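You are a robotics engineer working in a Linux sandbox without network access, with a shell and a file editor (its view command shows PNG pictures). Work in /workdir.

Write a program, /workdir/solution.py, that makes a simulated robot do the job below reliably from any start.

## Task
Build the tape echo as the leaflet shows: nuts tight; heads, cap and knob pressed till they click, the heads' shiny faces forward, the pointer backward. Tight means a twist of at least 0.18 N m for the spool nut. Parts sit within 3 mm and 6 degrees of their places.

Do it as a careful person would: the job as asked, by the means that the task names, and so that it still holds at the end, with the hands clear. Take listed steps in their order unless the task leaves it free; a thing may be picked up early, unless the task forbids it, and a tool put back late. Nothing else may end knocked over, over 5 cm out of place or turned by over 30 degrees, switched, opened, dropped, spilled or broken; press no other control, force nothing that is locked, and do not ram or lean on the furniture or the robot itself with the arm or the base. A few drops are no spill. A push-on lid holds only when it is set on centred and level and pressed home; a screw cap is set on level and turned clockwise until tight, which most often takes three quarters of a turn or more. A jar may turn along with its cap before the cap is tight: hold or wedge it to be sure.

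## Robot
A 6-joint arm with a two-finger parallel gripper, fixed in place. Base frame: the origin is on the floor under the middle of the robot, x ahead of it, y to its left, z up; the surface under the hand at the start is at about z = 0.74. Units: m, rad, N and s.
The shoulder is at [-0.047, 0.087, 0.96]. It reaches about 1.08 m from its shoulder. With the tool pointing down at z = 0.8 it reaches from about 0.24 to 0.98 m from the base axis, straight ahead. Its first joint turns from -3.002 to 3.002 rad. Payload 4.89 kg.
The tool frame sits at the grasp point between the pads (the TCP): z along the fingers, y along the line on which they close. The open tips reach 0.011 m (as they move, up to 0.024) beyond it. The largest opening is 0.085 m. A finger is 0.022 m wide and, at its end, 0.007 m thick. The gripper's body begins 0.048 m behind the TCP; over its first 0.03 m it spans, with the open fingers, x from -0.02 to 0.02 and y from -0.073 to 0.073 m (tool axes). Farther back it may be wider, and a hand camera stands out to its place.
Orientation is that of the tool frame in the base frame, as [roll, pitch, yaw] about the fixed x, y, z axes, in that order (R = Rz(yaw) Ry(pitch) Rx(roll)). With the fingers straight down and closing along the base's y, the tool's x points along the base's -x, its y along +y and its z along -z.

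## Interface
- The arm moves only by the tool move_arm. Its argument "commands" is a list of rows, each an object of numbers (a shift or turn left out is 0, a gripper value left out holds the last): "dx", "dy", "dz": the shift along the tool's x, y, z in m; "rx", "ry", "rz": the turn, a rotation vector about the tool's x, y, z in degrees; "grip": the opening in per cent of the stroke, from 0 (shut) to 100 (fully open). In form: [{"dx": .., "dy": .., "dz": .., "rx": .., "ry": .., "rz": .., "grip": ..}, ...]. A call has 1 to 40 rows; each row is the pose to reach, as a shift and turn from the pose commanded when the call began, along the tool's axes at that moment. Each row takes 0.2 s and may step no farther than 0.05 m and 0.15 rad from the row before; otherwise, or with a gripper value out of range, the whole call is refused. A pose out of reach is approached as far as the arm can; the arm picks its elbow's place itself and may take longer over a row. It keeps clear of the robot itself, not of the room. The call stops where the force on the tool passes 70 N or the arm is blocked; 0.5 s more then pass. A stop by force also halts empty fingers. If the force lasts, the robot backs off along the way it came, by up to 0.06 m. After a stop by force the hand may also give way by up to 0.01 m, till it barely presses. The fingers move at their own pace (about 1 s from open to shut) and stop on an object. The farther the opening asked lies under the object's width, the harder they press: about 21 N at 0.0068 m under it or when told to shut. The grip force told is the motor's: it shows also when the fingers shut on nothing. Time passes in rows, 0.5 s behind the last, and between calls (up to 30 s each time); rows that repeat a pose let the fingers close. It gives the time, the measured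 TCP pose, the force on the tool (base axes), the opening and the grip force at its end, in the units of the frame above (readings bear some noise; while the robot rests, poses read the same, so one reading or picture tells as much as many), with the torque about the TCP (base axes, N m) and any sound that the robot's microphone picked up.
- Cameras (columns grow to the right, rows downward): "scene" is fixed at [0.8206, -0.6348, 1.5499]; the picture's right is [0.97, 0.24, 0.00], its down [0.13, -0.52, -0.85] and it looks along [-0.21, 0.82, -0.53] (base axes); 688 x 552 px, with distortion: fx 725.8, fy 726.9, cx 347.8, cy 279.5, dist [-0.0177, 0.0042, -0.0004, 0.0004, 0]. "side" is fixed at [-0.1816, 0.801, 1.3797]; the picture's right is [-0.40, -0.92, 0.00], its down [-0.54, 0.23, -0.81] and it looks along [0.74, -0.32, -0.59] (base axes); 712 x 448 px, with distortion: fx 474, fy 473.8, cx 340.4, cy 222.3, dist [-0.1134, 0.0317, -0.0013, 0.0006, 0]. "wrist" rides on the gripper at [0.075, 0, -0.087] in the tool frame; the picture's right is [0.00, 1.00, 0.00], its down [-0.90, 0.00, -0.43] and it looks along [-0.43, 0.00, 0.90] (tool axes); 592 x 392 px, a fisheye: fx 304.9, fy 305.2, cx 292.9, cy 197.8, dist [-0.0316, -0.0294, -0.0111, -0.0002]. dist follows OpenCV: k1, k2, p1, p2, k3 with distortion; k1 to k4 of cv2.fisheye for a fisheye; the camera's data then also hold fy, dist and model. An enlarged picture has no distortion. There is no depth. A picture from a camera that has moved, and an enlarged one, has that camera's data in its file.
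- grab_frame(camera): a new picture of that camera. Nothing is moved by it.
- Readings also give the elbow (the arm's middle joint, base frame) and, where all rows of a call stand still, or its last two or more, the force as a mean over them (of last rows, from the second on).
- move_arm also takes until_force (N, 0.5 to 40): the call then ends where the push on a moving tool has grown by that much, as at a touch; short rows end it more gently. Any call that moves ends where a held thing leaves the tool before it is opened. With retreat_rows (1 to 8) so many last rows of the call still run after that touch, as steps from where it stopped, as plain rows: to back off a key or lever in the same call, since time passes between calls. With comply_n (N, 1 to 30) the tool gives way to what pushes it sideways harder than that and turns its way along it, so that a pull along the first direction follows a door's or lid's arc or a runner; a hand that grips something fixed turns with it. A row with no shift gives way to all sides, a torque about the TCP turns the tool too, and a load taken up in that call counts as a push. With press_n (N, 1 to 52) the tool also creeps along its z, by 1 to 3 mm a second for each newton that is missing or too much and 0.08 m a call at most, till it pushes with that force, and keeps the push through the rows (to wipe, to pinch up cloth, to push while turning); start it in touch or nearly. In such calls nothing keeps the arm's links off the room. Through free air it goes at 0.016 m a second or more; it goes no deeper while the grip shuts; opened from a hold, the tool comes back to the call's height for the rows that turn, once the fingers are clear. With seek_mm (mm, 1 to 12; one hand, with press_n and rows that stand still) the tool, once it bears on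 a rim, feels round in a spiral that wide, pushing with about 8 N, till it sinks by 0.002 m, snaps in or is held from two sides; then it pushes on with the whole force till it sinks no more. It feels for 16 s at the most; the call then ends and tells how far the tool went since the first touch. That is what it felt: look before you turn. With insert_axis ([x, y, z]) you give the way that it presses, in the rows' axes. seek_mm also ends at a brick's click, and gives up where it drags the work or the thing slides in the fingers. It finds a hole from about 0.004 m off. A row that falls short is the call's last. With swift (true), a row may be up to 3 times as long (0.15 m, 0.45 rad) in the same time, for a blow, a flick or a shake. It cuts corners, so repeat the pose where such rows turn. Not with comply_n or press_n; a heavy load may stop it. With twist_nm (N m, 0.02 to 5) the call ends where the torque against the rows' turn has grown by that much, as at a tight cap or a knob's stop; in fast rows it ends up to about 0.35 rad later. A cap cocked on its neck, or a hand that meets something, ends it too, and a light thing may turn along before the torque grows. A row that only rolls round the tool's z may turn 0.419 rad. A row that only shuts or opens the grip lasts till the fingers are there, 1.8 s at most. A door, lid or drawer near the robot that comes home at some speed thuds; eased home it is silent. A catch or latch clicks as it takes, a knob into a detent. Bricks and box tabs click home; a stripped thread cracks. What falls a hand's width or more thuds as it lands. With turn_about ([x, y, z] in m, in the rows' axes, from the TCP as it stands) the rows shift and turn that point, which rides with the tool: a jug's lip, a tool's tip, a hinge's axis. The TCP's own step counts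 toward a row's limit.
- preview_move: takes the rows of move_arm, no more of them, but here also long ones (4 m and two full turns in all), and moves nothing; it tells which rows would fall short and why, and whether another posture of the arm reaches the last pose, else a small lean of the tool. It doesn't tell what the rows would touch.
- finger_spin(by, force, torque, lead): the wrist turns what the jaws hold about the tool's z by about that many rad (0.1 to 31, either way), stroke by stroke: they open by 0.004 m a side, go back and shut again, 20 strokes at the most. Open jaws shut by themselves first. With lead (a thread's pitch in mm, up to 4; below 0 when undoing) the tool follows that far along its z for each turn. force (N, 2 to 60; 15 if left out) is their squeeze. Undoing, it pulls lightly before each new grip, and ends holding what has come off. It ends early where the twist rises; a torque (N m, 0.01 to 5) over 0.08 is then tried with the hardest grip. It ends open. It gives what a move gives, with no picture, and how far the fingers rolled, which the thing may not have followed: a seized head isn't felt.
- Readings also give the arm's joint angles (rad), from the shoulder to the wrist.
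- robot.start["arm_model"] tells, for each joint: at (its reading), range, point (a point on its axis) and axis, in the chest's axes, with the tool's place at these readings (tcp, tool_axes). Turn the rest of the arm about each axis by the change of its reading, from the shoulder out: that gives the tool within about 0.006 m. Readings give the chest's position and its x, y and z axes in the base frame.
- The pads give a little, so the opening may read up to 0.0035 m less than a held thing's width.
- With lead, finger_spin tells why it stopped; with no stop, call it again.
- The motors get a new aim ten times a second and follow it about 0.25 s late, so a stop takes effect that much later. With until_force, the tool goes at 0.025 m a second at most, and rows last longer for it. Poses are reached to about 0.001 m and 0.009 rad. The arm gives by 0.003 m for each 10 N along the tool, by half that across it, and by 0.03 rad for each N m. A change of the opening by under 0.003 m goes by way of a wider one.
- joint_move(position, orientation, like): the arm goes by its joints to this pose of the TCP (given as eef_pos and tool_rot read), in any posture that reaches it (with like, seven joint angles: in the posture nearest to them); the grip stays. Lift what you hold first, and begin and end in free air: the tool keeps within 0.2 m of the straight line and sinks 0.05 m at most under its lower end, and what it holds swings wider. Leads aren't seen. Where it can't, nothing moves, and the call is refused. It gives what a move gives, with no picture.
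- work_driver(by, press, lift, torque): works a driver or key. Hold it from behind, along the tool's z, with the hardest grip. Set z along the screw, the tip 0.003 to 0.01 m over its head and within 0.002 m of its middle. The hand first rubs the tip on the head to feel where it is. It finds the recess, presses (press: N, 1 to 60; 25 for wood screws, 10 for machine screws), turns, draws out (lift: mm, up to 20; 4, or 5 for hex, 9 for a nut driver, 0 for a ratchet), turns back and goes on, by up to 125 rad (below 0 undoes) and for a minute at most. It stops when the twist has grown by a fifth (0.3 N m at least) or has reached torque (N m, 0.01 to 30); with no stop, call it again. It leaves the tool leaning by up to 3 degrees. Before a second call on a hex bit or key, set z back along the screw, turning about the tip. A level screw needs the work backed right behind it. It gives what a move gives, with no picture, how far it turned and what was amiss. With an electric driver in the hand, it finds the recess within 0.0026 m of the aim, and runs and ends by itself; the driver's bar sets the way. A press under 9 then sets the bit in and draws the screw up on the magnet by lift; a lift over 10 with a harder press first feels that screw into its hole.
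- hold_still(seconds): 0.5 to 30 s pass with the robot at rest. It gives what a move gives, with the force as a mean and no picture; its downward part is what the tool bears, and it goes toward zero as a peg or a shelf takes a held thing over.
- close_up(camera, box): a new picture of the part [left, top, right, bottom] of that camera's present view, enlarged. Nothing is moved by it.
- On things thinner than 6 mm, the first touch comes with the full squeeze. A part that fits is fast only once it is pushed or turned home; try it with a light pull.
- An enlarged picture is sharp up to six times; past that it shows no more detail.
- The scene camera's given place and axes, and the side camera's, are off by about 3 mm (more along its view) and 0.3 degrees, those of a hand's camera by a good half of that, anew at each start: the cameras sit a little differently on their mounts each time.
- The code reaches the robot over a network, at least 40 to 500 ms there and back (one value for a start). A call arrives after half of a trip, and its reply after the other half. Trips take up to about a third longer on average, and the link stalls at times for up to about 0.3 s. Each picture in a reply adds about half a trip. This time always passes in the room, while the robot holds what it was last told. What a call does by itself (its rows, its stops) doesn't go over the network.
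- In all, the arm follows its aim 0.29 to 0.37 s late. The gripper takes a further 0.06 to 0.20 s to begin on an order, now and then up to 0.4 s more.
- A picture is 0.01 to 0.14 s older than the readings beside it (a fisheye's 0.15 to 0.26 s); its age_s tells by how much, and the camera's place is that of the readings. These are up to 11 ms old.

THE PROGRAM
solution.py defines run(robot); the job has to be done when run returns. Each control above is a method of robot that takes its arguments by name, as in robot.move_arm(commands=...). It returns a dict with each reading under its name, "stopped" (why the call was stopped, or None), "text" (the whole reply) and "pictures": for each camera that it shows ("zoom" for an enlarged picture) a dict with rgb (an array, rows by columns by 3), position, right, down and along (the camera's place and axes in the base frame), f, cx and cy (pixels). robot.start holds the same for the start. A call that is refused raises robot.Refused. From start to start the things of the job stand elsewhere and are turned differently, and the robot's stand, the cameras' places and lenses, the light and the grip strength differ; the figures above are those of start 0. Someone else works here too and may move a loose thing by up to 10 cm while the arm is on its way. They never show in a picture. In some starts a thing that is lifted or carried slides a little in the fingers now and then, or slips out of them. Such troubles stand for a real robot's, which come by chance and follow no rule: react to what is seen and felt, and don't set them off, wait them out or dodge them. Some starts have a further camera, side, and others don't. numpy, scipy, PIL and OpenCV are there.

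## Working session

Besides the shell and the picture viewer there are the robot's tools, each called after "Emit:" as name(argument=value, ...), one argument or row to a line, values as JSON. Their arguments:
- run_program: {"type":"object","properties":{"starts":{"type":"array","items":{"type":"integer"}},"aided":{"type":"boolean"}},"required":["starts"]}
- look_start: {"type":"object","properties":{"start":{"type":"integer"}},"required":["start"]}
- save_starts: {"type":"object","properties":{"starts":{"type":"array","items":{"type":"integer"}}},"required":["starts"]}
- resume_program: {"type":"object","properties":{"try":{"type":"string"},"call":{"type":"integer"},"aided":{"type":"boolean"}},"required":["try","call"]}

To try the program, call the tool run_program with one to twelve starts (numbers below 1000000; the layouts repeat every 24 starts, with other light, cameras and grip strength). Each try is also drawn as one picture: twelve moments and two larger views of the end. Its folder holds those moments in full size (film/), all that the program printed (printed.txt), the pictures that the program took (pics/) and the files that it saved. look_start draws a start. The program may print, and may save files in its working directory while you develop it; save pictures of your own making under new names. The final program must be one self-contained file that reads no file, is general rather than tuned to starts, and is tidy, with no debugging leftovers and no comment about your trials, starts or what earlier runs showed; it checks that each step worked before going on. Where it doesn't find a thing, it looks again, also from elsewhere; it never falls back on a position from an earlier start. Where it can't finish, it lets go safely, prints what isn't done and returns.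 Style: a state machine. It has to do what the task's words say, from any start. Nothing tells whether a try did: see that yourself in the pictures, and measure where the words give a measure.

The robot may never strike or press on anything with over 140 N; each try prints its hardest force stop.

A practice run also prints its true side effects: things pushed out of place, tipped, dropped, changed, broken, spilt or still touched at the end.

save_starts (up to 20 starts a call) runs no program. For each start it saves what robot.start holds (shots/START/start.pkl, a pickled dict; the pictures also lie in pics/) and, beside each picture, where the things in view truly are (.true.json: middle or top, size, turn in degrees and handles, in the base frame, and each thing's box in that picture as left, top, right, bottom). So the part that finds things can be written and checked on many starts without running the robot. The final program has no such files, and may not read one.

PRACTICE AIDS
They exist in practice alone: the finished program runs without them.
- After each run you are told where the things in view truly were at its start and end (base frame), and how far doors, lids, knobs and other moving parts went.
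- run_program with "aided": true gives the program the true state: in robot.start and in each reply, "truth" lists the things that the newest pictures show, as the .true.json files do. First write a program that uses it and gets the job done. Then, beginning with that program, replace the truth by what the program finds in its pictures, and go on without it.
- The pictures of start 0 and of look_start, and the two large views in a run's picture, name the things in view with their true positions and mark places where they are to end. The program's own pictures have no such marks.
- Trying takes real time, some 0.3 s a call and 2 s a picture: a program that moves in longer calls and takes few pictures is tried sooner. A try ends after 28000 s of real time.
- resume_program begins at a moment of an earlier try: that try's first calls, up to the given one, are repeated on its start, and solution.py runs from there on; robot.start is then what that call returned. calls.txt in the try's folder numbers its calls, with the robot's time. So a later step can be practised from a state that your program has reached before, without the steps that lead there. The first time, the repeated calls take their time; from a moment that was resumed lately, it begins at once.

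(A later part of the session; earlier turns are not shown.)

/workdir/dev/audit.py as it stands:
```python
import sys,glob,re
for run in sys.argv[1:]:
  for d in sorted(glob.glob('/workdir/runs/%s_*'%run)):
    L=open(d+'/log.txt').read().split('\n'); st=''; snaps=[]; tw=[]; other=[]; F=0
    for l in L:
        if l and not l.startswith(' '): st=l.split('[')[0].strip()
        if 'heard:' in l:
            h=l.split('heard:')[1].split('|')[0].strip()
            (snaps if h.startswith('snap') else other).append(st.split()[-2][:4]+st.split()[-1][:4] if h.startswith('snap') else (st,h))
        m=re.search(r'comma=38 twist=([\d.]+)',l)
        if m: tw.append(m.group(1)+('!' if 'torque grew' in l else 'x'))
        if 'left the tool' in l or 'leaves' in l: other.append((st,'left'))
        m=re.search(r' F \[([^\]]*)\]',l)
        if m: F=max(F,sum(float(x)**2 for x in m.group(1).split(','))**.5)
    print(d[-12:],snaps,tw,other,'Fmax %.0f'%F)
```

Emit:
run_program(
  starts=[32,33,34,35,36,37,38,39,40,41,42,43],
  aided=false,
)

```text
start 32: the program ran to its end; ended at 1002 s after 478 calls; force stops 0; side effects: none; picture: runs/023_start32/film.png
truly, at the start (base frame, m): head cover middle [0.487, 0.781, 0.761], turned 38.0 degrees; guide roller middle [0.809, 0.13, 0.75], turned -33.0 degrees; guide roller middle [0.843, 0.382, 0.76], turned 33.0 degrees; guide roller middle [0.778, 0.106, 0.748], turned -29.0 degrees; capstan sleeve middle [0.851, 0.304, 0.761], turned 32.0 degrees; pinch roller middle [0.607, 0.312, 0.748], turned 9.0 degrees; full spool middle [0.548, 0.647, 0.758], turned -45.0 degrees; empty spool middle [0.548, 0.249, 0.746], turned 43.0 degrees; erase head middle [0.481, 0.623, 0.762], turned 78.0 degrees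; record head middle [0.302, 0.615, 0.75], turned 123.0 degrees; play head middle [0.382, 0.674, 0.762], turned -174.0 degrees; roller cap middle [0.945, 0.341, 0.747], turned -112.0 degrees; spool nut middle [0.515, 0.598, 0.758], turned 151.0 degrees; spool nut middle [0.911, 0.367, 0.746], turned -42.0 degrees; speed knob middle [0.827, 0.241, 0.761], turned 166.0 degrees; tape echo deck middle [0.64, 0.47, 0.793], turned -45.0 degrees
truly, at the end (base frame, m): head cover middle [0.591, 0.448, 0.816], turned -45.0 degrees; guide roller middle [0.71, 0.383, 0.814], turned -37.0 degrees; guide roller middle [0.525, 0.495, 0.814], turned 38.0 degrees; guide roller middle [0.552, 0.541, 0.814], turned -40.0 degrees; capstan sleeve middle [0.671, 0.408, 0.815], turned 65.0 degrees; pinch roller middle [0.653, 0.39, 0.814], turned 3.0 degrees; full spool middle [0.617, 0.558, 0.814], turned -60.0 degrees; empty spool middle [0.727, 0.448, 0.814], turned 107.0 degrees; erase head middle [0.57, 0.469, 0.813], turned -45.0 degrees; record head middle [0.591, 0.448, 0.813], turned -45.0 degrees; play head middle [0.613, 0.427, 0.813], turned -44.0 degrees; roller cap middle [0.653, 0.39, 0.831], turned -41.0 degrees; spool nut middle [0.727, 0.448, 0.827], turned 122.0 degrees; spool nut middle [0.617, 0.558, 0.827], turned -32.0 degrees; speed knob middle [0.675, 0.506, 0.815], turned -47.0 degrees; tape echo leaflet middle [0.753, 0.603, 0.888], turned -44.0 degrees
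truly, parts that move: sliding door slides from 0 (shut) to 970 (open) mm: 970 at the start, 970 to 970 on the way, 970 at the end
FIND_DECK SURVEY . . . . . . ins pic SET_DOWN RECOVER SEARCH . . . . . . ins pic SET_DOWN ins pic car ins SCREW che ins pic car ins SCREW che . REVIEW real 1893 s

start 33: the program ran to its end; ended at 1239 s after 505 calls; force stops 0; side effects: none; picture: runs/023_start33/film.png
truly, at the start (base frame, m): head cover middle [0.481, 0.552, 0.766], turned -45.0 degrees; guide roller middle [0.958, 0.296, 0.748], turned -170.0 degrees; guide roller middle [0.689, 0.162, 0.75], turned -74.0 degrees; guide roller middle [0.785, 0.197, 0.76], turned -78.0 degrees; capstan sleeve middle [0.976, 0.208, 0.761], turned 10.0 degrees; pinch roller middle [0.851, 0.161, 0.76], turned -3.0 degrees; full spool middle [0.583, 0.541, 0.758], turned -45.0 degrees; empty spool middle [0.883, 0.226, 0.758], turned -58.0 degrees; erase head middle [0.629, 0.209, 0.75], turned -176.0 degrees; record head middle [0.397, 0.51, 0.762], turned -89.0 degrees; play head middle [0.346, 0.522, 0.75], turned -160.0 degrees; roller cap middle [0.753, 0.09, 0.747], turned -170.0 degrees; spool nut middle [0.504, 0.616, 0.758], turned 56.0 degrees; spool nut middle [0.95, 0.073, 0.746], turned 43.0 degrees; speed knob middle [0.908, 0.028, 0.749], turned 38.0 degrees; tape echo deck middle [0.675, 0.364, 0.793], turned -45.0 degrees
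truly, at the end (base frame, m): head cover middle [0.627, 0.343, 0.816], turned -45.0 degrees; guide roller middle [0.56, 0.388, 0.814], turned -116.0 degrees; guide roller middle [0.746, 0.277, 0.814], turned 144.0 degrees; guide roller middle [0.587, 0.435, 0.814], turned -35.0 degrees; capstan sleeve middle [0.707, 0.302, 0.815], turned 32.0 degrees; pinch roller middle [0.688, 0.285, 0.814], turned -19.0 degrees; full spool middle [0.652, 0.452, 0.814], turned -60.0 degrees; empty spool middle [0.763, 0.342, 0.814], turned -32.0 degrees; erase head middle [0.606, 0.363, 0.813], turned -45.0 degrees; record head middle [0.627, 0.342, 0.813], turned -46.0 degrees; play head middle [0.648, 0.321, 0.813], turned -45.0 degrees; roller cap middle [0.689, 0.285, 0.831], turned -165.0 degrees; spool nut middle [0.763, 0.342, 0.827], turned -17.0 degrees; spool nut middle [0.653, 0.452, 0.827], turned 16.0 degrees; speed knob middle [0.711, 0.4, 0.815], turned -44.0 degrees; tape echo deck middle [0.675, 0.365, 0.793], turned -45.0 degrees
truly, parts that move: sliding door slides from 0 (shut) to 970 (open) mm: 970 at the start, 970 to 970 on the way, 970 at the end
FIND_DECK SURVEY ins pic car ins RECOVER che SEARCH ins pic SET_DOWN . . . . ins pic SET_DOWN . . ins pic SET_DOWN . . . ins . . . ins pic car ins SCREW che ins pic car ins SCREW che . REVIEW real 2025 s

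start 34: the program ran to its end; ended at 933 s after 431 calls; force stops 0; side effects: none; picture: runs/023_start34/film.png
truly, at the start (base frame, m): head cover middle [0.31, 0.664, 0.761], turned -46.0 degrees; guide roller middle [0.786, 0.217, 0.76], turned -2.0 degrees; guide roller middle [0.867, 0.156, 0.748], turned -139.0 degrees; guide roller middle [0.667, 0.213, 0.748], turned -105.0 degrees; capstan sleeve middle [0.919, 0.165, 0.749], turned -134.0 degrees; pinch roller middle [0.935, 0.231, 0.756], turned 106.0 degrees; full spool middle [0.476, 0.698, 0.758], turned -134.0 degrees; empty spool middle [0.793, 0.297, 0.758], turned 126.0 degrees; erase head middle [0.424, 0.767, 0.762], turned 31.0 degrees; record head middle [0.52, 0.383, 0.75], turned -9.0 degrees; play head middle [0.401, 0.663, 0.762], turned 3.0 degrees; roller cap middle [0.966, 0.351, 0.747], turned 112.0 degrees; spool nut middle [0.507, 0.818, 0.746], turned -156.0 degrees; spool nut middle [0.938, 0.313, 0.758], turned -69.0 degrees; speed knob middle [0.6, 0.337, 0.749], turned -38.0 degrees
truly, at the end (base frame, m): head cover middle [0.592, 0.448, 0.816], turned -45.0 degrees; guide roller middle [0.552, 0.541, 0.814], turned 4.0 degrees; guide roller middle [0.525, 0.494, 0.814], turned -125.0 degrees; guide roller middle [0.71, 0.383, 0.814], turned -70.0 degrees; capstan sleeve middle [0.671, 0.408, 0.815], turned -130.0 degrees; pinch roller middle [0.653, 0.39, 0.814], turned 80.0 degrees; full spool middle [0.618, 0.558, 0.814], turned -160.0 degrees; empty spool middle [0.727, 0.448, 0.814], turned 141.0 degrees; erase head middle [0.57, 0.469, 0.813], turned -45.0 degrees; record head middle [0.592, 0.448, 0.813], turned -45.0 degrees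; play head middle [0.613, 0.426, 0.813], turned -45.0 degrees; roller cap middle [0.653, 0.39, 0.831], turned -174.0 degrees; spool nut middle [0.617, 0.558, 0.827], turned 116.0 degrees; spool nut middle [0.727, 0.448, 0.827], turned -93.0 degrees; speed knob middle [0.675, 0.506, 0.815], turned -45.0 degrees; tape echo leaflet middle [0.761, 0.591, 0.888], turned -45.0 degrees
truly, parts that move: sliding door slides from 0 (shut) to 970 (open) mm: 970 at the start, 970 to 970 on the way, 970 at the end
FIND_DECK SURVEY . . . . . . . . ins pic SET_DOWN . . . . ins pic SET_DOWN ins pic car ins SCREW che ins pic SET_DOWN ins pic car ins SCREW che . REVIEW real 1748 s

start 35: the program ran to its end; ended at 984 s after 429 calls; force stops 0; side effects: none; picture: runs/023_start35/film.png
truly, at the start (base frame, m): head cover middle [0.753, -0.389, 0.761], turned 2.0 degrees; guide roller middle [0.253, -0.759, 0.76], turned 121.0 degrees; guide roller middle [0.271, -0.655, 0.76], turned 146.0 degrees; guide roller middle [0.328, -0.836, 0.748], turned -153.0 degrees; capstan sleeve middle [0.202, -0.593, 0.749], turned -132.0 degrees; pinch roller middle [0.255, -0.531, 0.748], turned 4.0 degrees; full spool middle [0.619, -0.208, 0.758], turned 179.0 degrees; empty spool middle [0.093, -0.637, 0.746], turned 177.0 degrees; erase head middle [0.632, -0.418, 0.762], turned -72.0 degrees; record head middle [0.342, -0.413, 0.75], turned 17.0 degrees; play head middle [0.622, -0.372, 0.762], turned -1.0 degrees; roller cap middle [0.312, -0.685, 0.759], turned 54.0 degrees; spool nut middle [0.678, -0.256, 0.758], turned 148.0 degrees; spool nut middle [0.139, -0.749, 0.758], turned 11.0 degrees; speed knob middle [0.173, -0.825, 0.749], turned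 55.0 degrees
truly, at the end (base frame, m): head cover middle [0.412, -0.485, 0.816], turned 45.0 degrees; guide roller middle [0.506, -0.447, 0.814], turned 145.0 degrees; guide roller middle [0.347, -0.604, 0.814], turned 149.0 degrees; guide roller middle [0.46, -0.419, 0.814], turned -109.0 degrees; capstan sleeve middle [0.373, -0.565, 0.815], turned -117.0 degrees; pinch roller middle [0.356, -0.547, 0.814], turned -36.0 degrees; full spool middle [0.523, -0.512, 0.814], turned 134.0 degrees; empty spool middle [0.413, -0.621, 0.814], turned -133.0 degrees; erase head middle [0.434, -0.464, 0.813], turned -135.0 degrees; record head middle [0.413, -0.486, 0.813], turned -135.0 degrees; play head middle [0.391, -0.507, 0.813], turned -135.0 degrees; roller cap middle [0.355, -0.547, 0.831], turned 77.0 degrees; spool nut middle [0.523, -0.511, 0.827], turned 101.0 degrees; spool nut middle [0.413, -0.621, 0.827], turned 44.0 degrees; speed knob middle [0.471, -0.569, 0.815], turned -137.0 degrees; tape echo leaflet middle [0.556, -0.654, 0.888], turned -135.0 degrees
truly, parts that move: sliding door slides from 0 (shut) to 970 (open) mm: 970 at the start, 970 to 970 on the way, 970 at the end
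FIND_DECK SURVEY . . . . ins pic car car ins che . . . . . . . ins pic car ins SCREW che ins pic ins ins pic car ins SCREW che . REVIEW real 1750 s

start 36: the program ran to its end; ended at 1056 s after 441 calls; force stops 0; side effects: none; picture: runs/023_start36/film.png
truly, at the start (base frame, m): head cover middle [0.279, 0.672, 0.754], turned -60.0 degrees; guide roller middle [0.865, 0.427, 0.748], turned 169.0 degrees; guide roller middle [0.634, 0.262, 0.748], turned 33.0 degrees; guide roller middle [0.929, 0.278, 0.75], turned 25.0 degrees; capstan sleeve middle [0.824, 0.157, 0.749], turned -116.0 degrees; pinch roller middle [0.665, 0.32, 0.76], turned -108.0 degrees; full spool middle [0.421, 0.786, 0.758], turned -67.0 degrees; empty spool middle [0.814, 0.384, 0.758], turned 150.0 degrees; erase head middle [0.505, 0.665, 0.762], turned 11.0 degrees; record head middle [0.285, 0.745, 0.749], turned 76.0 degrees; play head middle [0.457, 0.638, 0.762], turned 132.0 degrees; roller cap middle [0.897, 0.327, 0.759], turned -1.0 degrees; spool nut middle [0.473, 0.725, 0.758], turned -177.0 degrees; spool nut middle [0.876, 0.225, 0.746], turned -121.0 degrees; speed knob middle [0.767, 0.245, 0.761], turned -135.0 degrees
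truly, at the end (base frame, m): head cover middle [0.557, 0.482, 0.816], turned -45.0 degrees; guide roller middle [0.517, 0.576, 0.814], turned -146.0 degrees; guide roller middle [0.491, 0.529, 0.814], turned 17.0 degrees; guide roller middle [0.676, 0.417, 0.814], turned 152.0 degrees; capstan sleeve middle [0.636, 0.443, 0.815], turned -71.0 degrees; pinch roller middle [0.618, 0.425, 0.814], turned 177.0 degrees; full spool middle [0.583, 0.593, 0.814], turned -102.0 degrees; empty spool middle [0.692, 0.482, 0.814], turned 145.0 degrees; erase head middle [0.536, 0.504, 0.813], turned -45.0 degrees; record head middle [0.557, 0.483, 0.813], turned -45.0 degrees; play head middle [0.578, 0.461, 0.813], turned -45.0 degrees; roller cap middle [0.618, 0.425, 0.831], turned 52.0 degrees; spool nut middle [0.693, 0.482, 0.827], turned 129.0 degrees; spool nut middle [0.582, 0.593, 0.827], turned -140.0 degrees; speed knob middle [0.64, 0.54, 0.815], turned -46.0 degrees; tape echo leaflet middle [0.725, 0.626, 0.888], turned -45.0 degrees
truly, parts that move: sliding door slides from 0 (shut) to 970 (open) mm: 970 at the start, 970 to 970 on the way, 970 at the end
FIND_DECK SURVEY . ins pic SET_DOWN . . . . ins pic SET_DOWN . ins pic SET_DOWN . . . . . . ins pic car ins SCREW che ins pic car ins SCREW che . REVIEW real 1942 s

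start 37: the program ran to its end; ended at 959 s after 451 calls; force stops 0; side effects: none; picture: runs/023_start37/film.png
truly, at the start (base frame, m): head cover middle [0.297, 0.727, 0.761], turned -47.0 degrees; guide roller middle [0.767, 0.132, 0.748], turned -26.0 degrees; guide roller middle [0.64, 0.282, 0.748], turned 105.0 degrees; guide roller middle [0.766, 0.313, 0.76], turned -44.0 degrees; capstan sleeve middle [0.724, 0.372, 0.761], turned -138.0 degrees; pinch roller middle [0.881, 0.394, 0.755], turned 23.0 degrees; full spool middle [0.513, 0.682, 0.758], turned -45.0 degrees; empty spool middle [0.788, 0.386, 0.758], turned 145.0 degrees; erase head middle [0.472, 0.614, 0.762], turned -127.0 degrees; record head middle [0.281, 0.597, 0.75], turned 111.0 degrees; play head middle [0.308, 0.633, 0.75], turned -124.0 degrees; roller cap middle [0.895, 0.249, 0.747], turned -172.0 degrees; spool nut middle [0.411, 0.699, 0.758], turned 73.0 degrees; spool nut middle [0.677, 0.308, 0.758], turned -126.0 degrees; speed knob middle [0.694, 0.198, 0.749], turned 129.0 degrees; tape echo deck middle [0.605, 0.506, 0.793], turned -45.0 degrees
truly, at the end (base frame, m): head cover middle [0.558, 0.483, 0.816], turned -45.0 degrees; guide roller middle [0.49, 0.531, 0.814], turned -31.0 degrees; guide roller middle [0.675, 0.418, 0.814], turned 129.0 degrees; guide roller middle [0.517, 0.576, 0.814], turned 1.0 degrees; capstan sleeve middle [0.636, 0.444, 0.815], turned -113.0 degrees; pinch roller middle [0.618, 0.426, 0.814], turned 45.0 degrees; full spool middle [0.583, 0.594, 0.814], turned -50.0 degrees; empty spool middle [0.693, 0.484, 0.814], turned 159.0 degrees; erase head middle [0.536, 0.505, 0.813], turned -45.0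 degrees; record head middle [0.557, 0.483, 0.813], turned -46.0 degrees; play head middle [0.578, 0.462, 0.813], turned -45.0 degrees; roller cap middle [0.618, 0.426, 0.831], turned -97.0 degrees; spool nut middle [0.582, 0.594, 0.827], turned 45.0 degrees; spool nut middle [0.693, 0.483, 0.827], turned -149.0 degrees; speed knob middle [0.64, 0.541, 0.815], turned -47.0 degrees; tape echo deck middle [0.605, 0.506, 0.793], turned -45.0 degrees
truly, parts that move: sliding door slides from 0 (shut) to 970 (open) mm: 970 at the start, 970 to 970 on the way, 970 at the end; iron heat dial turns from 0 (shut) to 270 (open) degrees: 0 at the start, 0 to 0 on the way, 0 at the end
FIND_DECK SURVEY . . . . . . . . ins pic SET_DOWN . . . . ins pic car ins SCREW che ins pic car ins SCREW che . REVIEW real 1867 s

start 38: the program ran to its end; ended at 1049 s after 514 calls; force stops 0; side effects: none; picture: runs/023_start38/film.png
truly, at the start (base frame, m): head cover middle [0.448, 0.629, 0.761], turned 60.0 degrees; guide roller middle [0.638, 0.371, 0.748], turned 87.0 degrees; guide roller middle [1.007, 0.147, 0.748], turned 166.0 degrees; guide roller middle [0.837, 0.231, 0.76], turned -74.0 degrees; capstan sleeve middle [1.078, 0.23, 0.749], turned -148.0 degrees; pinch roller middle [0.958, 0.066, 0.748], turned -81.0 degrees; full spool middle [0.622, 0.574, 0.758], turned 160.0 degrees; empty spool middle [0.899, 0.313, 0.758], turned -24.0 degrees; erase head middle [0.625, 0.757, 0.75], turned -38.0 degrees; record head middle [0.623, 0.326, 0.75], turned 31.0 degrees; play head middle [0.554, 0.61, 0.762], turned 2.0 degrees; roller cap middle [0.731, 0.259, 0.747], turned -76.0 degrees; spool nut middle [0.553, 0.718, 0.758], turned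 -19.0 degrees; spool nut middle [0.93, 0.136, 0.758], turned -106.0 degrees; speed knob middle [0.844, 0.171, 0.755], turned 47.0 degrees; tape echo deck middle [0.746, 0.435, 0.793], turned -45.0 degrees
truly, at the end (base frame, m): head cover middle [0.698, 0.412, 0.816], turned -45.0 degrees; guide roller middle [0.658, 0.505, 0.814], turned 81.0 degrees; guide roller middle [0.631, 0.458, 0.814], turned 134.0 degrees; guide roller middle [0.817, 0.348, 0.814], turned -71.0 degrees; capstan sleeve middle [0.778, 0.372, 0.815], turned -84.0 degrees; pinch roller middle [0.76, 0.355, 0.814], turned -56.0 degrees; full spool middle [0.723, 0.523, 0.814], turned 165.0 degrees; empty spool middle [0.834, 0.412, 0.814], turned -8.0 degrees; erase head middle [0.677, 0.433, 0.813], turned -45.0 degrees; play head middle [0.719, 0.391, 0.813], turned -45.0 degrees; roller cap middle [0.76, 0.355, 0.831], turned -61.0 degrees; spool nut middle [0.834, 0.412, 0.827], turned -87.0 degrees; spool nut middle [0.723, 0.523, 0.827], turned -121.0 degrees; speed knob middle [0.781, 0.47, 0.815], turned -43.0 degrees; tape echo deck middle [0.746, 0.435, 0.793], turned -45.0 degrees; echo work board middle [0.746, 0.435, 0.746], turned -45.0 degrees
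truly, parts that move: sliding door slides from 0 (shut) to 970 (open) mm: 970 at the start, 970 to 970 on the way, 970 at the end
FIND_DECK SURVEY ins pic SET_DOWN . . . . ins pic SET_DOWN . . . ins pic ins pic SET_DOWN . . . . . ins pic car ins SCREW che ins pic car ins SCREW che ins pic SET_DOWN . REVIEW real 1944 s

start 39: the program ran to its end; ended at 884 s after 444 calls; force stops 0; side effects: none; picture: runs/023_start39/film.png
truly, at the start (base frame, m): head cover middle [0.31, 0.653, 0.761], turned 4.0 degrees; guide roller middle [0.93, 0.173, 0.748], turned -8.0 degrees; guide roller middle [0.537, 0.397, 0.748], turned 18.0 degrees; guide roller middle [0.595, 0.339, 0.748], turned 152.0 degrees; capstan sleeve middle [0.727, 0.266, 0.761], turned 29.0 degrees; pinch roller middle [0.95, 0.339, 0.748], turned 90.0 degrees; full spool middle [0.548, 0.647, 0.758], turned -45.0 degrees; empty spool middle [0.813, 0.288, 0.758], turned 71.0 degrees; erase head middle [0.567, 0.304, 0.75], turned -132.0 degrees; record head middle [0.491, 0.75, 0.762], turned 31.0 degrees; play head middle [0.358, 0.742, 0.751], turned -130.0 degrees; roller cap middle [0.938, 0.274, 0.759], turned -110.0 degrees; spool nut middle [0.514, 0.8, 0.746], turned -75.0 degrees; spool nut middle [0.864, 0.185, 0.758], turned -119.0 degrees; speed knob middle [0.661, 0.244, 0.749], turned 109.0 degrees; tape echo deck middle [0.64, 0.47, 0.793], turned -45.0 degrees
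truly, at the end (base frame, m): head cover middle [0.592, 0.447, 0.816], turned -45.0 degrees; guide roller middle [0.551, 0.541, 0.814], turned 66.0 degrees; guide roller middle [0.524, 0.494, 0.814], turned -8.0 degrees; guide roller middle [0.71, 0.383, 0.814], turned 146.0 degrees; capstan sleeve middle [0.671, 0.408, 0.815], turned 35.0 degrees; pinch roller middle [0.653, 0.39, 0.814], turned 64.0 degrees; full spool middle [0.617, 0.557, 0.814], turned -49.0 degrees; empty spool middle [0.727, 0.447, 0.814], turned 86.0 degrees; erase head middle [0.57, 0.468, 0.813], turned -45.0 degrees; record head middle [0.591, 0.447, 0.813], turned -45.0 degrees; play head middle [0.612, 0.426, 0.813], turned -45.0 degrees; roller cap middle [0.653, 0.39, 0.831], turned -45.0 degrees; spool nut middle [0.617, 0.558, 0.827], turned -62.0 degrees; spool nut middle [0.727, 0.447, 0.827], turned -139.0 degrees; speed knob middle [0.675, 0.505, 0.815], turned -45.0 degrees; tape echo deck middle [0.639, 0.47, 0.793], turned -45.0 degrees
truly, parts that move: sliding door slides from 0 (shut) to 970 (open) mm: 970 at the start, 970 to 970 on the way, 970 at the end
FIND_DECK SURVEY . . ins pic SET_DOWN . . . . . . . . . . ins pic car ins SCREW che ins pic car ins SCREW che . REVIEW real 1608 s

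start 40: the program ran to its end; ended at 866 s after 428 calls; force stops 0; side effects: none; picture: runs/023_start40/film.png
truly, at the start (base frame, m): head cover middle [0.368, 0.697, 0.766], turned 47.0 degrees; guide roller middle [0.892, 0.305, 0.76], turned -105.0 degrees; guide roller middle [0.828, 0.139, 0.748], turned 86.0 degrees; guide roller middle [0.469, 0.421, 0.748], turned -132.0 degrees; capstan sleeve middle [0.884, 0.372, 0.761], turned 18.0 degrees; pinch roller middle [0.662, 0.321, 0.76], turned 179.0 degrees; full spool middle [0.446, 0.781, 0.758], turned -154.0 degrees; empty spool middle [0.877, 0.207, 0.746], turned -152.0 degrees; erase head middle [0.431, 0.58, 0.762], turned -45.0 degrees; record head middle [0.293, 0.704, 0.762], turned 139.0 degrees; play head middle [0.544, 0.687, 0.762], turned -62.0 degrees; roller cap middle [0.771, 0.23, 0.759], turned -9.0 degrees; spool nut middle [0.482, 0.619, 0.758], turned 13.0 degrees; spool nut middle [0.699, 0.264, 0.758], turned 43.0 degrees; speed knob middle [0.559, 0.38, 0.749], turned -108.0 degrees; tape echo deck middle [0.605, 0.506, 0.793], turned -45.0 degrees
truly, at the end (base frame, m): head cover middle [0.556, 0.482, 0.816], turned -45.0 degrees; guide roller middle [0.516, 0.577, 0.814], turned -81.0 degrees; guide roller middle [0.489, 0.529, 0.814], turned 171.0 degrees; guide roller middle [0.674, 0.418, 0.814], turned -116.0 degrees; capstan sleeve middle [0.635, 0.444, 0.815], turned 23.0 degrees; pinch roller middle [0.617, 0.425, 0.814], turned -136.0 degrees; full spool middle [0.582, 0.593, 0.814], turned 171.0 degrees; empty spool middle [0.691, 0.483, 0.814], turned -107.0 degrees; erase head middle [0.535, 0.504, 0.813], turned -45.0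 degrees; record head middle [0.556, 0.483, 0.813], turned -45.0 degrees; play head middle [0.577, 0.461, 0.813], turned -44.0 degrees; roller cap middle [0.617, 0.425, 0.831], turned 26.0 degrees; spool nut middle [0.692, 0.483, 0.827], turned -41.0 degrees; spool nut middle [0.581, 0.593, 0.827], turned 26.0 degrees; speed knob middle [0.639, 0.541, 0.815], turned -47.0 degrees; tape echo leaflet middle [0.725, 0.626, 0.888], turned -45.0 degrees
truly, parts that move: sliding door slides from 0 (shut) to 970 (open) mm: 970 at the start, 970 to 970 on the way, 970 at the end
FIND_DECK SURVEY ins pic ins . . ins pic SET_DOWN . . . . . . . . . . ins pic car ins SCREW che ins pic car ins SCREW che . REVIEW real 1722 s

start 41: the program ran to its end; ended at 974 s after 459 calls; force stops 0; side effects: none; picture: runs/023_start41/film.png
truly, at the start (base frame, m): head cover middle [0.421, 0.673, 0.761], turned 148.0 degrees; guide roller middle [0.979, 0.247, 0.76], turned 131.0 degrees; guide roller middle [0.84, 0.078, 0.748], turned -140.0 degrees; guide roller middle [0.869, 0.309, 0.76], turned 162.0 degrees; capstan sleeve middle [0.961, 0.121, 0.749], turned 40.0 degrees; pinch roller middle [0.986, 0.319, 0.748], turned -112.0 degrees; full spool middle [0.535, 0.774, 0.746], turned 126.0 degrees; empty spool middle [0.691, 0.185, 0.746], turned 72.0 degrees; erase head middle [0.484, 0.718, 0.762], turned -165.0 degrees; record head middle [0.35, 0.662, 0.749], turned -156.0 degrees; play head middle [0.532, 0.651, 0.762], turned 54.0 degrees; roller cap middle [0.933, 0.258, 0.759], turned -5.0 degrees; spool nut middle [0.375, 0.588, 0.758], turned 168.0 degrees; spool nut middle [0.895, 0.112, 0.746], turned -29.0 degrees; speed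 knob middle [0.764, 0.122, 0.749], turned -156.0 degrees; tape echo deck middle [0.675, 0.435, 0.793], turned -45.0 degrees
truly, at the end (base frame, m): head cover middle [0.628, 0.412, 0.816], turned 135.0 degrees; guide roller middle [0.747, 0.346, 0.814], turned -176.0 degrees; guide roller middle [0.588, 0.505, 0.814], turned -74.0 degrees; guide roller middle [0.561, 0.458, 0.814], turned 148.0 degrees; capstan sleeve middle [0.706, 0.372, 0.815], turned 84.0 degrees; pinch roller middle [0.689, 0.354, 0.814], turned -89.0 degrees; full spool middle [0.654, 0.522, 0.814], turned 68.0 degrees; empty spool middle [0.764, 0.412, 0.814], turned 116.0 degrees; erase head middle [0.607, 0.433, 0.813], turned -45.0 degrees; record head middle [0.628, 0.412, 0.813], turned -45.0 degrees; play head middle [0.649, 0.391, 0.813], turned -45.0 degrees; roller cap middle [0.689, 0.354, 0.831], turned 30.0 degrees; spool nut middle [0.763, 0.412, 0.827], turned 148.0 degrees; spool nut middle [0.653, 0.522, 0.827], turned -49.0 degrees; speed knob middle [0.711, 0.47, 0.815], turned -46.0 degrees; tape echo leaflet middle [0.796, 0.555, 0.888], turned -45.0 degrees
truly, parts that move: sliding door slides from 0 (shut) to 970 (open) mm: 970 at the start, 970 to 970 on the way, 970 at the end
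FIND_DECK SURVEY . ins pic SET_DOWN . . . . . . . ins pic SET_DOWN . . . . ins pic car ins SCREW che ins pic car ins SCREW che . REVIEW real 1856 s

start 42: the program ran to its end; ended at 2032 s after 566 calls; force stops 0; side effects: none; picture: runs/023_start42/film.png
truly, at the start (base frame, m): head cover middle [0.305, 0.722, 0.761], turned -47.0 degrees; guide roller middle [0.775, 0.404, 0.76], turned -101.0 degrees; guide roller middle [0.72, 0.246, 0.76], turned 128.0 degrees; guide roller middle [0.731, 0.194, 0.748], turned 134.0 degrees; capstan sleeve middle [0.821, 0.364, 0.761], turned 130.0 degrees; pinch roller middle [0.799, 0.162, 0.755], turned -103.0 degrees; full spool middle [0.399, 0.778, 0.758], turned 42.0 degrees; empty spool middle [0.944, 0.411, 0.746], turned -132.0 degrees; erase head middle [0.518, 0.419, 0.75], turned 79.0 degrees; record head middle [0.29, 0.632, 0.75], turned 134.0 degrees; play head middle [0.424, 0.718, 0.762], turned -45.0 degrees; roller cap middle [0.512, 0.366, 0.747], turned -10.0 degrees; spool nut middle [0.471, 0.618, 0.758], turned 29.0 degrees; spool nut middle [0.599, 0.295, 0.746], turned 133.0 degrees; speed knob middle [0.902, 0.298, 0.761], turned 157.0 degrees
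truly, at the end (base frame, m): head cover middle [0.147, 0.59, 0.754], turned -3.0 degrees; guide roller middle [0.775, 0.404, 0.76], turned -101.0 degrees; guide roller middle [0.72, 0.246, 0.76], turned 128.0 degrees; guide roller middle [0.731, 0.194, 0.748], turned 134.0 degrees; capstan sleeve middle [0.821, 0.364, 0.761], turned 130.0 degrees; pinch roller middle [0.801, 0.163, 0.755], turned -100.0 degrees; full spool middle [0.399, 0.778, 0.758], turned 42.0 degrees; empty spool middle [0.944, 0.411, 0.746], turned -132.0 degrees; erase head middle [0.535, 0.504, 0.813], turned -45.0 degrees; record head middle [0.556, 0.483, 0.813], turned -45.0 degrees; play head middle [0.578, 0.462, 0.813], turned -45.0 degrees; roller cap middle [0.512, 0.366, 0.747], turned -10.0 degrees; spool nut middle [0.471, 0.618, 0.758], turned 29.0 degrees; spool nut middle [0.599, 0.295, 0.746], turned 133.0 degrees; speed knob middle [0.902, 0.298, 0.761], turned 157.0 degrees
truly, parts that move: sliding door slides from 0 (shut) to 970 (open) mm: 970 at the start, 970 to 970 on the way, 970 at the end; iron heat dial turns from 0 (shut) to 270 (open) degrees: 0 at the start, 0 to 0 on the way, 0 at the end
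Not done: head cover at -18, -50 mm on the deck
Not done: guide roller at -98, -64 mm on the deck
Not done: guide roller at -112, -12 mm on the deck
Not done: guide roller at 112, -12 mm on the deck
Not done: capstan sleeve at 66, -22 mm on the deck
Not done: pinch roller at 66, -47 mm on the deck
Not done: roller cap at 66, -47 mm on the deck
Not done: full spool at -78, 46 mm on the deck
Not done: empty spool at 78, 46 mm on the deck
Not done: spool nut at -78, 46 mm on the deck
Not done: spool nut at 78, 46 mm on the deck
Not done: speed knob at 0, 50 mm on the deck
FIND_DECK SURVEY ins pic ins . . . ins pic car RECOVER SEARCH ins pic SET_DOWN ins pic SET_DOWN ins pic SET_DOWN ins pic SET_DOWN ins pic SET_DOWN RECOVER SEARCH ins pic SET_DOWN ins pic SET_DOWN ins pic RECOVER SEARCH ins pic SET_DOWN ins pic SET_DOWN ins pic SET_DOWN ins pic SET_DOWN ins pic SET_DOWN ins pic SET_DOWN ins pic SET_DOWN ins pic SET_DOWN ins pic SET_DOWN ins pic SET_DOWN ins pic SET_DOWN ins pic SET_DOWN ins pic SET_DOWN ins pic SET_DOWN ins pic SET_DOWN ins pic SET_DOWN LET_GO real 2573 s

start 43: the program ran to its end; ended at 1084 s after 429 calls; force stops 0; side effects: none; picture: runs/023_start43/film.png
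truly, at the start (base frame, m): head cover middle [0.36, 0.857, 0.761], turned -16.0 degrees; guide roller middle [0.936, 0.367, 0.748], turned 18.0 degrees; guide roller middle [0.804, 0.206, 0.748], turned 69.0 degrees; guide roller middle [0.858, 0.331, 0.76], turned -114.0 degrees; capstan sleeve middle [0.774, 0.273, 0.761], turned 128.0 degrees; pinch roller middle [0.87, 0.24, 0.748], turned -113.0 degrees; full spool middle [0.505, 0.899, 0.746], turned -129.0 degrees; empty spool middle [0.725, 0.389, 0.758], turned -13.0 degrees; erase head middle [0.47, 0.482, 0.75], turned 136.0 degrees; record head middle [0.259, 0.788, 0.749], turned -46.0 degrees; play head middle [0.265, 0.699, 0.75], turned 30.0 degrees; roller cap middle [0.591, 0.4, 0.747], turned -96.0 degrees; spool nut middle [0.455, 0.742, 0.758], turned 177.0 degrees; spool nut middle [0.899, 0.513, 0.746], turned 158.0 degrees; speed knob middle [0.817, 0.409, 0.761], turned -118.0 degrees; tape echo deck middle [0.605, 0.576, 0.793], turned -45.0 degrees
truly, at the end (base frame, m): head cover middle [0.557, 0.554, 0.816], turned -45.0 degrees; guide roller middle [0.517, 0.646, 0.814], turned 6.0 degrees; guide roller middle [0.489, 0.6, 0.814], turned 162.0 degrees; guide roller middle [0.675, 0.488, 0.814], turned -99.0 degrees; capstan sleeve middle [0.732, 0.372, 0.773], turned -156.0 degrees; pinch roller middle [0.87, 0.24, 0.748], turned -113.0 degrees; full spool middle [0.505, 0.899, 0.746], turned -129.0 degrees; empty spool middle [0.725, 0.389, 0.758], turned -13.0 degrees; erase head middle [0.535, 0.575, 0.813], turned -45.0 degrees; record head middle [0.556, 0.554, 0.813], turned -44.0 degrees; play head middle [0.578, 0.532, 0.813], turned -45.0 degrees; roller cap middle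 [0.591, 0.4, 0.747], turned -96.0 degrees; spool nut middle [0.455, 0.742, 0.758], turned 178.0 degrees; spool nut middle [0.899, 0.513, 0.746], turned 158.0 degrees; speed knob middle [0.817, 0.409, 0.761], turned -118.0 degrees; cd case middle [0.147, 1.1, 1.252], turned -45.0 degrees
truly, parts that move: sliding door slides from 0 (shut) to 970 (open) mm: 970 at the start, 970 to 970 on the way, 970 at the end
Not done: capstan sleeve at 66, -22 mm on the deck
Not done: pinch roller at 66, -47 mm on the deck
Not done: roller cap at 66, -47 mm on the deck
Not done: full spool at -78, 46 mm on the deck
Not done: empty spool at 78, 46 mm on the deck
Not done: spool nut at -78, 46 mm on the deck
Not done: spool nut at 78, 46 mm on the deck
Not done: speed knob at 0, 50 mm on the deck
FIND_DECK SURVEY . ins pic SET_DOWN RECOVER SEARCH ins pic SET_DOWN . . . ins pic car car ins che ins pic SET_DOWN . . ins pic car RECOVER SEARCH ins SEARCH ins SEARCH ins SEARCH ins SEARCH ins SEARCH ins ins SEARCH ins ins SEARCH ins ins ins SEARCH ins SEARCH ins ins ins SEARCH ins SEARCH ins SEARCH ins SEARCH ins SEARCH ins SEARCH ins ins ins LET_GO real 1931 s
```

```bash
cd /workdir; python3 dev/audit.py 023 | cut -c1-330; awk '/^CARRY head cover/{f=1} f' runs/023_start42/log.txt | grep -v "move_" | cut -c1-170 | head -130
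```

```text
/023_start32 ['erashead', 'recohead', 'playhead', 'rollcap', 'speeknob'] ['0.32x', '0.28!', '0.36x', '0.26!'] [('SET_DOWN guide roller', 'left')] Fmax 6
/023_start33 ['erashead', 'recohead', 'playhead', 'rollcap', 'speeknob'] ['0.38!', '0.3!'] [('INSERT erase head', 'left')] Fmax 12
/023_start34 ['erashead', 'recohead', 'playhead', 'rollcap', 'speeknob'] ['0.37!', '0.33!'] [] Fmax 13
/023_start35 ['erashead', 'recohead', 'playhead', 'rollcap', 'speeknob'] ['0.38!', '0.33!'] [] Fmax 13
/023_start36 ['erashead', 'recohead', 'playhead', 'rollcap', 'speeknob'] ['0.35!', '0.38!'] [] Fmax 14
/023_start37 ['erashead', 'recohead', 'playhead', 'rollcap', 'speeknob'] ['0.34x', '0.3!', '0.29x', '0.25!'] [] Fmax 11
/023_start38 ['erashead', 'recohead', 'playhead', 'rollcap', 'speeknob'] ['0.34x', '0.21!', '0.32x', '0.33!'] [] Fmax 11
/023_start39 ['erashead', 'recohead', 'playhead', 'rollcap', 'speeknob'] ['0.34!', '0.34!'] [] Fmax 14
/023_start40 ['erashead', 'recohead', 'playhead', 'rollcap', 'speeknob'] ['0.34!', '0.3!'] [] Fmax 13
/023_start41 ['erashead', 'recohead', 'playhead', 'rollcap', 'speeknob'] ['0.38!', '0.39!'] [] Fmax 12
/023_start42 ['erashead', 'recohead', 'playhead'] [] [('CARRY head cover', 'left'), ('SET_DOWN head cover', 'left'), ('RECOVER head cover', 'left')] Fmax 3
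/023_start43 ['erashead', 'recohead', 'playhead'] [] [('SET_DOWN record head', 'left'), ('CARRY capstan sleeve', 'left')] Fmax 8
CARRY head cover [real 630 s, robot 302 s]
RECOVER head cover [real 633 s, robot 305 s]
CHOOSE head cover [real 636 s, robot 309 s]
SEARCH head cover [real 636 s, robot 309 s]
    picture 44
    picture 45
   found FLAT speed knob sc 0.37 w 0.245 at [-288.1, -69.9, -36.0] tilt 90.0 yaw -155.2
    picture 46
    picture 47
   found FLAT head cover sc 0.43 w 0.397 at [-321.8, -87.8, -35.9] tilt 180.0 yaw -157.9
   found FLAT pinch roller sc 0.34 w 0.213 at [-376.3, -117.2, -46.5] tilt 90.0 yaw -74.0
   found FLAT roller cap sc 0.34 w 0.187 at [-132.9, 104.4, -41.0] tilt 90.0 yaw -130.6
INSPECT head cover [real 685 s, robot 328 s]
    picture 48
   recognise FLAT head cover sc 0.44 w 0.394 at [-324.7, -88.4, -35.9] tilt 180.0 yaw -157.7
   recognise FLAT head cover sc 0.21 w 0.189 at [-320.9, -99.2, -33.0] tilt 90.0 yaw -175.7
    picture 49
   recognise FLAT head cover sc 0.32 w 0.288 at [-323.8, -88.6, -35.8] tilt 180.0 yaw -157.4
   recognise FLAT head cover sc 0.12 w 0.106 at [-317.6, -76.8, -33.0] tilt 90.0 yaw 26.3
    picture 50
   recognise FLAT head cover sc 0.37 w 0.338 at [-324.6, -88.6, -35.9] tilt 180.0 yaw -157.6
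   recognise LODG head cover sc 0.25 w 0.162 at [-377.3, -98.9, 9.4] tilt 66.8 yaw 150.5
    picture 51
PICK head cover [real 782 s, robot 370 s]
   grasp direct False askew False tool tilt 25 tip [2.1, 0.0, 19.5] width 34.0 open 46.0 goal [-335.5, -93.0, -20.6]
    picture 52
   fresh FLAT head cover sc 0.37 w 0.320 at [-323.7, -87.6, -35.9] tilt 180.0 yaw -157.5
SET_DOWN head cover [real 798 s, robot 398 s]
    picture 53
   in_hand FLAT head cover sc 0.40 w 0.338 at [-270.3, -200.2, 21.9] tilt 94.7 yaw -135.7
     change [-0.8, 0.0, 0.4] [-0.0, 0.3, 0.0]
INSPECT head cover [real 816 s, robot 414 s]
    picture 54
   recognise FLAT head cover sc 0.50 w 0.440 at [-306.4, -236.4, -47.9] tilt 180.0 yaw 44.6
   recognise FLAT head cover sc 0.29 w 0.254 at [-306.3, -237.3, -45.0] tilt 90.0 yaw -134.9
    picture 55
   recognise FLAT head cover sc 0.45 w 0.395 at [-306.4, -236.3, -47.9] tilt 180.0 yaw 44.6
   recognise LODG head cover sc 0.19 w 0.142 at [-300.2, -233.6, -23.2] tilt 76.2 yaw 46.6
    picture 56
   recognise FLAT head cover sc 0.41 w 0.360 at [-305.2, -235.0, -48.0] tilt 180.0 yaw 44.8
   recognise FLAT head cover sc 0.11 w 0.103 at [-311.1, -232.5, -47.9] tilt 0.0 yaw 45.0
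    picture 57
PICK head cover [real 890 s, robot 441 s]
   grasp direct False askew False tool tilt 20 tip [-1.3, -0.0, 20.5] width 34.0 open 46.0 goal [-313.0, -242.7, -33.0]
    picture 58
   fresh FLAT head cover sc 0.40 w 0.346 at [-305.3, -235.3, -48.1] tilt 180.0 yaw 45.0
SET_DOWN head cover [real 902 s, robot 465 s]
    picture 59
   in_hand FLAT head cover sc 0.43 w 0.366 at [-299.5, -220.5, 20.8] tilt 99.7 yaw 24.2
     change [-0.3, 0.0, 0.2] [-0.0, 0.2, -0.0]
INSPECT head cover [real 921 s, robot 480 s]
    picture 60
   recognise FLAT head cover sc 0.45 w 0.411 at [-330.2, -231.6, -47.9] tilt 180.0 yaw -156.6
   recognise FLAT head cover sc 0.21 w 0.189 at [-329.0, -241.9, -45.0] tilt 90.0 yaw 16.0
    picture 61
   recognise FLAT head cover sc 0.44 w 0.402 at [-330.0, -231.6, -47.9] tilt 180.0 yaw -156.8
   recognise FLAT head cover sc 0.16 w 0.149 at [-332.2, -231.8, -45.0] tilt 90.0 yaw 25.0
    picture 62
   recognise FLAT head cover sc 0.40 w 0.357 at [-330.1, -231.8, -47.9] tilt 180.0 yaw -157.0
   recognise FLAT head cover sc 0.14 w 0.136 at [-336.9, -227.8, -47.9] tilt 0.0 yaw -153.4
    picture 63
PICK head cover [real 963 s, robot 507 s]
   grasp direct False askew False tool tilt 20 tip [1.3, 0.0, 20.5] width 34.0 open 46.0 goal [-338.5, -235.4, -32.9]
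    picture 64
   fresh FLAT head cover sc 0.38 w 0.326 at [-330.3, -231.7, -48.0] tilt 180.0 yaw -157.2
SET_DOWN head cover [real 975 s, robot 528 s]
    picture 65
   in_hand FLAT head cover sc 0.42 w 0.359 at [-331.6, -220.5, 19.2] tilt 99.9 yaw -134.8
     change [-0.4, 0.0, -0.1] [-0.0, 0.2, -0.0]
INSPECT head cover [real 1000 s, robot 544 s]
    picture 66
   recognise FLAT head cover sc 0.52 w 0.457 at [-359.3, -257.3, -47.9] tilt 180.0 yaw 48.8
   recognise FLAT head cover sc 0.26 w 0.232 at [-358.4, -256.3, -45.0] tilt 90.0 yaw -130.9
    picture 67
   recognise FLAT head cover sc 0.30 w 0.268 at [-356.3, -257.9, -47.9] tilt 180.0 yaw 46.7
   recognise LODG head cover sc 0.19 w 0.142 at [-365.8, -259.5, -27.6] tilt 103.2 yaw 55.1
    picture 68
   recognise FLAT head cover sc 0.32 w 0.292 at [-360.8, -255.6, -47.9] tilt 180.0 yaw 45.7
   recognise FLAT head cover sc 0.15 w 0.138 at [-364.2, -250.8, -45.0] tilt 90.0 yaw 33.5
    picture 69
PICK head cover [real 1058 s, robot 570 s]
   grasp direct False askew False tool tilt 25 tip [-2.1, -0.0, 19.5] width 34.0 open 46.0 goal [-366.1, -266.3, -32.5]
    picture 70
   fresh FLAT head cover sc 0.46 w 0.396 at [-358.8, -256.3, -47.9] tilt 180.0 yaw 49.1
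SET_DOWN head cover [real 1073 s, robot 595 s]
    picture 71
   in_hand FLAT head cover sc 0.39 w 0.306 at [-330.2, -240.2, 19.8] tilt 81.4 yaw -133.7
     change [-2.3, 0.0, 0.7] [-0.0, 13.8, -0.0]
INSPECT head cover [real 1093 s, robot 611 s]
    picture 72
   recognise FLAT head cover sc 0.49 w 0.435 at [-361.6, -273.4, -47.9] tilt 180.0 yaw 47.0
   recognise FLAT head cover sc 0.26 w 0.236 at [-360.7, -273.8, -45.0] tilt 90.0 yaw -132.5
    picture 73
   recognise FLAT head cover sc 0.43 w 0.390 at [-359.5, -272.3, -47.9] tilt 180.0 yaw 47.5
   recognise FLAT head cover sc 0.17 w 0.157 at [-370.3, -270.1, -45.0] tilt 90.0 yaw -126.2
    picture 74
   recognise FLAT head cover sc 0.34 w 0.309 at [-360.8, -271.3, -47.9] tilt 180.0 yaw 45.6
   recognise FLAT head cover sc 0.19 w 0.174 at [-362.7, -268.5, -45.0] tilt 90.0 yaw -124.5
    picture 75
PICK head cover [real 1156 s, robot 641 s]
   grasp direct False askew False tool tilt 25 tip [-2.1, -0.0, 19.5] width 34.0 open 46.0 goal [-367.7, -281.1, -32.6]
    picture 76
   fresh FLAT head cover sc 0.43 w 0.376 at [-361.0, -272.5, -48.0] tilt 180.0 yaw 47.6
SET_DOWN head cover [real 1171 s, robot 669 s]
RECOVER head cover [real 1176 s, robot 674 s]
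CHOOSE head cover [real 1179 s, robot 678 s]
SEARCH head cover [real 1179 s, robot 678 s]
    picture 77
    picture 78
   found FLAT head cover sc 0.45 w 0.390 at [-429.3, -323.7, -47.9] tilt 180.0 yaw -177.1
   found FLAT speed knob sc 0.42 w 0.270 at [-483.8, -329.8, -48.0] tilt 90.0 yaw 7.0
INSPECT head cover [real 1223 s, robot 686 s]
    picture 79
   recognise FLAT head cover sc 0.39 w 0.349 at [-431.6, -324.6, -47.9] tilt 180.0 yaw -179.4
   recognise FLAT head cover sc 0.21 w 0.186 at [-431.5, -325.3, -45.0] tilt 90.0 yaw -178.1
    picture 80
   recognise FLAT head cover sc 0.39 w 0.353 at [-431.6, -324.7, -47.9] tilt 180.0 yaw -179.3
   recognise FLAT head cover sc 0.12 w 0.113 at [-432.3, -310.3, -45.0] tilt 90.0 yaw 8.8
    picture 81
   recognise FLAT head cover sc 0.37 w 0.333 at [-431.7, -324.7, -47.9] tilt 180.0 yaw -179.2
   recognise FLAT head cover sc 0.12 w 0.105 at [-433.8, -327.6, -45.0] tilt 90.0 yaw -14.6
    picture 82
PICK head cover [real 1292 s, robot 740 s]
   grasp direct False askew False tool tilt 25 tip [-2.1, 0.0, 19.5] width 34.0 open 46.0 goal [-419.9, -324.5, -32.5]
    picture 83
   fresh FLAT head cover sc 0.45 w 0.391 at [-430.9, -324.7, -47.9] tilt 180.0 yaw -179.4
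SET_DOWN head cover [real 1311 s, robot 767 s]
    picture 84
   in_hand FLAT head cover sc 0.38 w 0.321 at [-390.1, -259.3, 20.9] tilt 95.1 yaw -133.3
     change [-0.5, 0.0, -0.3] [0.0, 0.2, -0.0]
```

```bash
cd /workdir; cat dev/pics.py; cat dev/replay.py
```

```text
"""usage: pics.py RUN n n n ... -> /tmp/p.png"""
import pickle,cv2,numpy as np,sys
def load(run):
    f=open(f'/workdir/runs/{run}/log.pkl','rb'); L=[]
    try:
        while 1: L.append(pickle.load(f))
    except Exception: pass
    return L
if __name__=='__main__':
    L=load(sys.argv[1]); ims=[]
    for n in map(int,sys.argv[2:]):
        d=[d for d in L if d['what']=='pic' and d['n']==n][0]
        im=cv2.imdecode(d['pic']['rgb'],1)[...,::-1]; h,w=im.shape[:2]; s=480/max(h,w)
        im=cv2.resize(im,(int(w*s),int(h*s))); t=np.zeros((480,480,3),np.uint8); t[:im.shape[0],:im.shape[1]]=im
        cv2.putText(t,str(n)+' '+d['state'],(5,18),0,0.55,(0,255,255),1); ims.append(t)
    while len(ims)%3: ims.append(0*ims[0])
    cv2.imwrite('/tmp/p.png',np.vstack([np.hstack(ims[i:i+3]) for i in range(0,len(ims),3)]))
# views from the log.pkl of hooks.py runs
exec(open('/workdir/dev/det.py').read())
from pics import load as load_log
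def view_of(d):
    pic=dict(d['pic'],rgb=cv2.imdecode(d['pic']['rgb'],1)); v=View(pic,Pose(*d['mount']),d['white']); deck=Pose(*d['deck'])
    v.screens=[(BENCH,deck),(POSTS,deck),(LEAFLET,deck@LEAFLET_FOOT),(finger_shape(d['gap']),Pose(*d['tool']))]+[(BYNAME[n].shape,Pose(*p)) for n,p in d['fitted']]
    v.d=d; v.deck=deck
    return v
```

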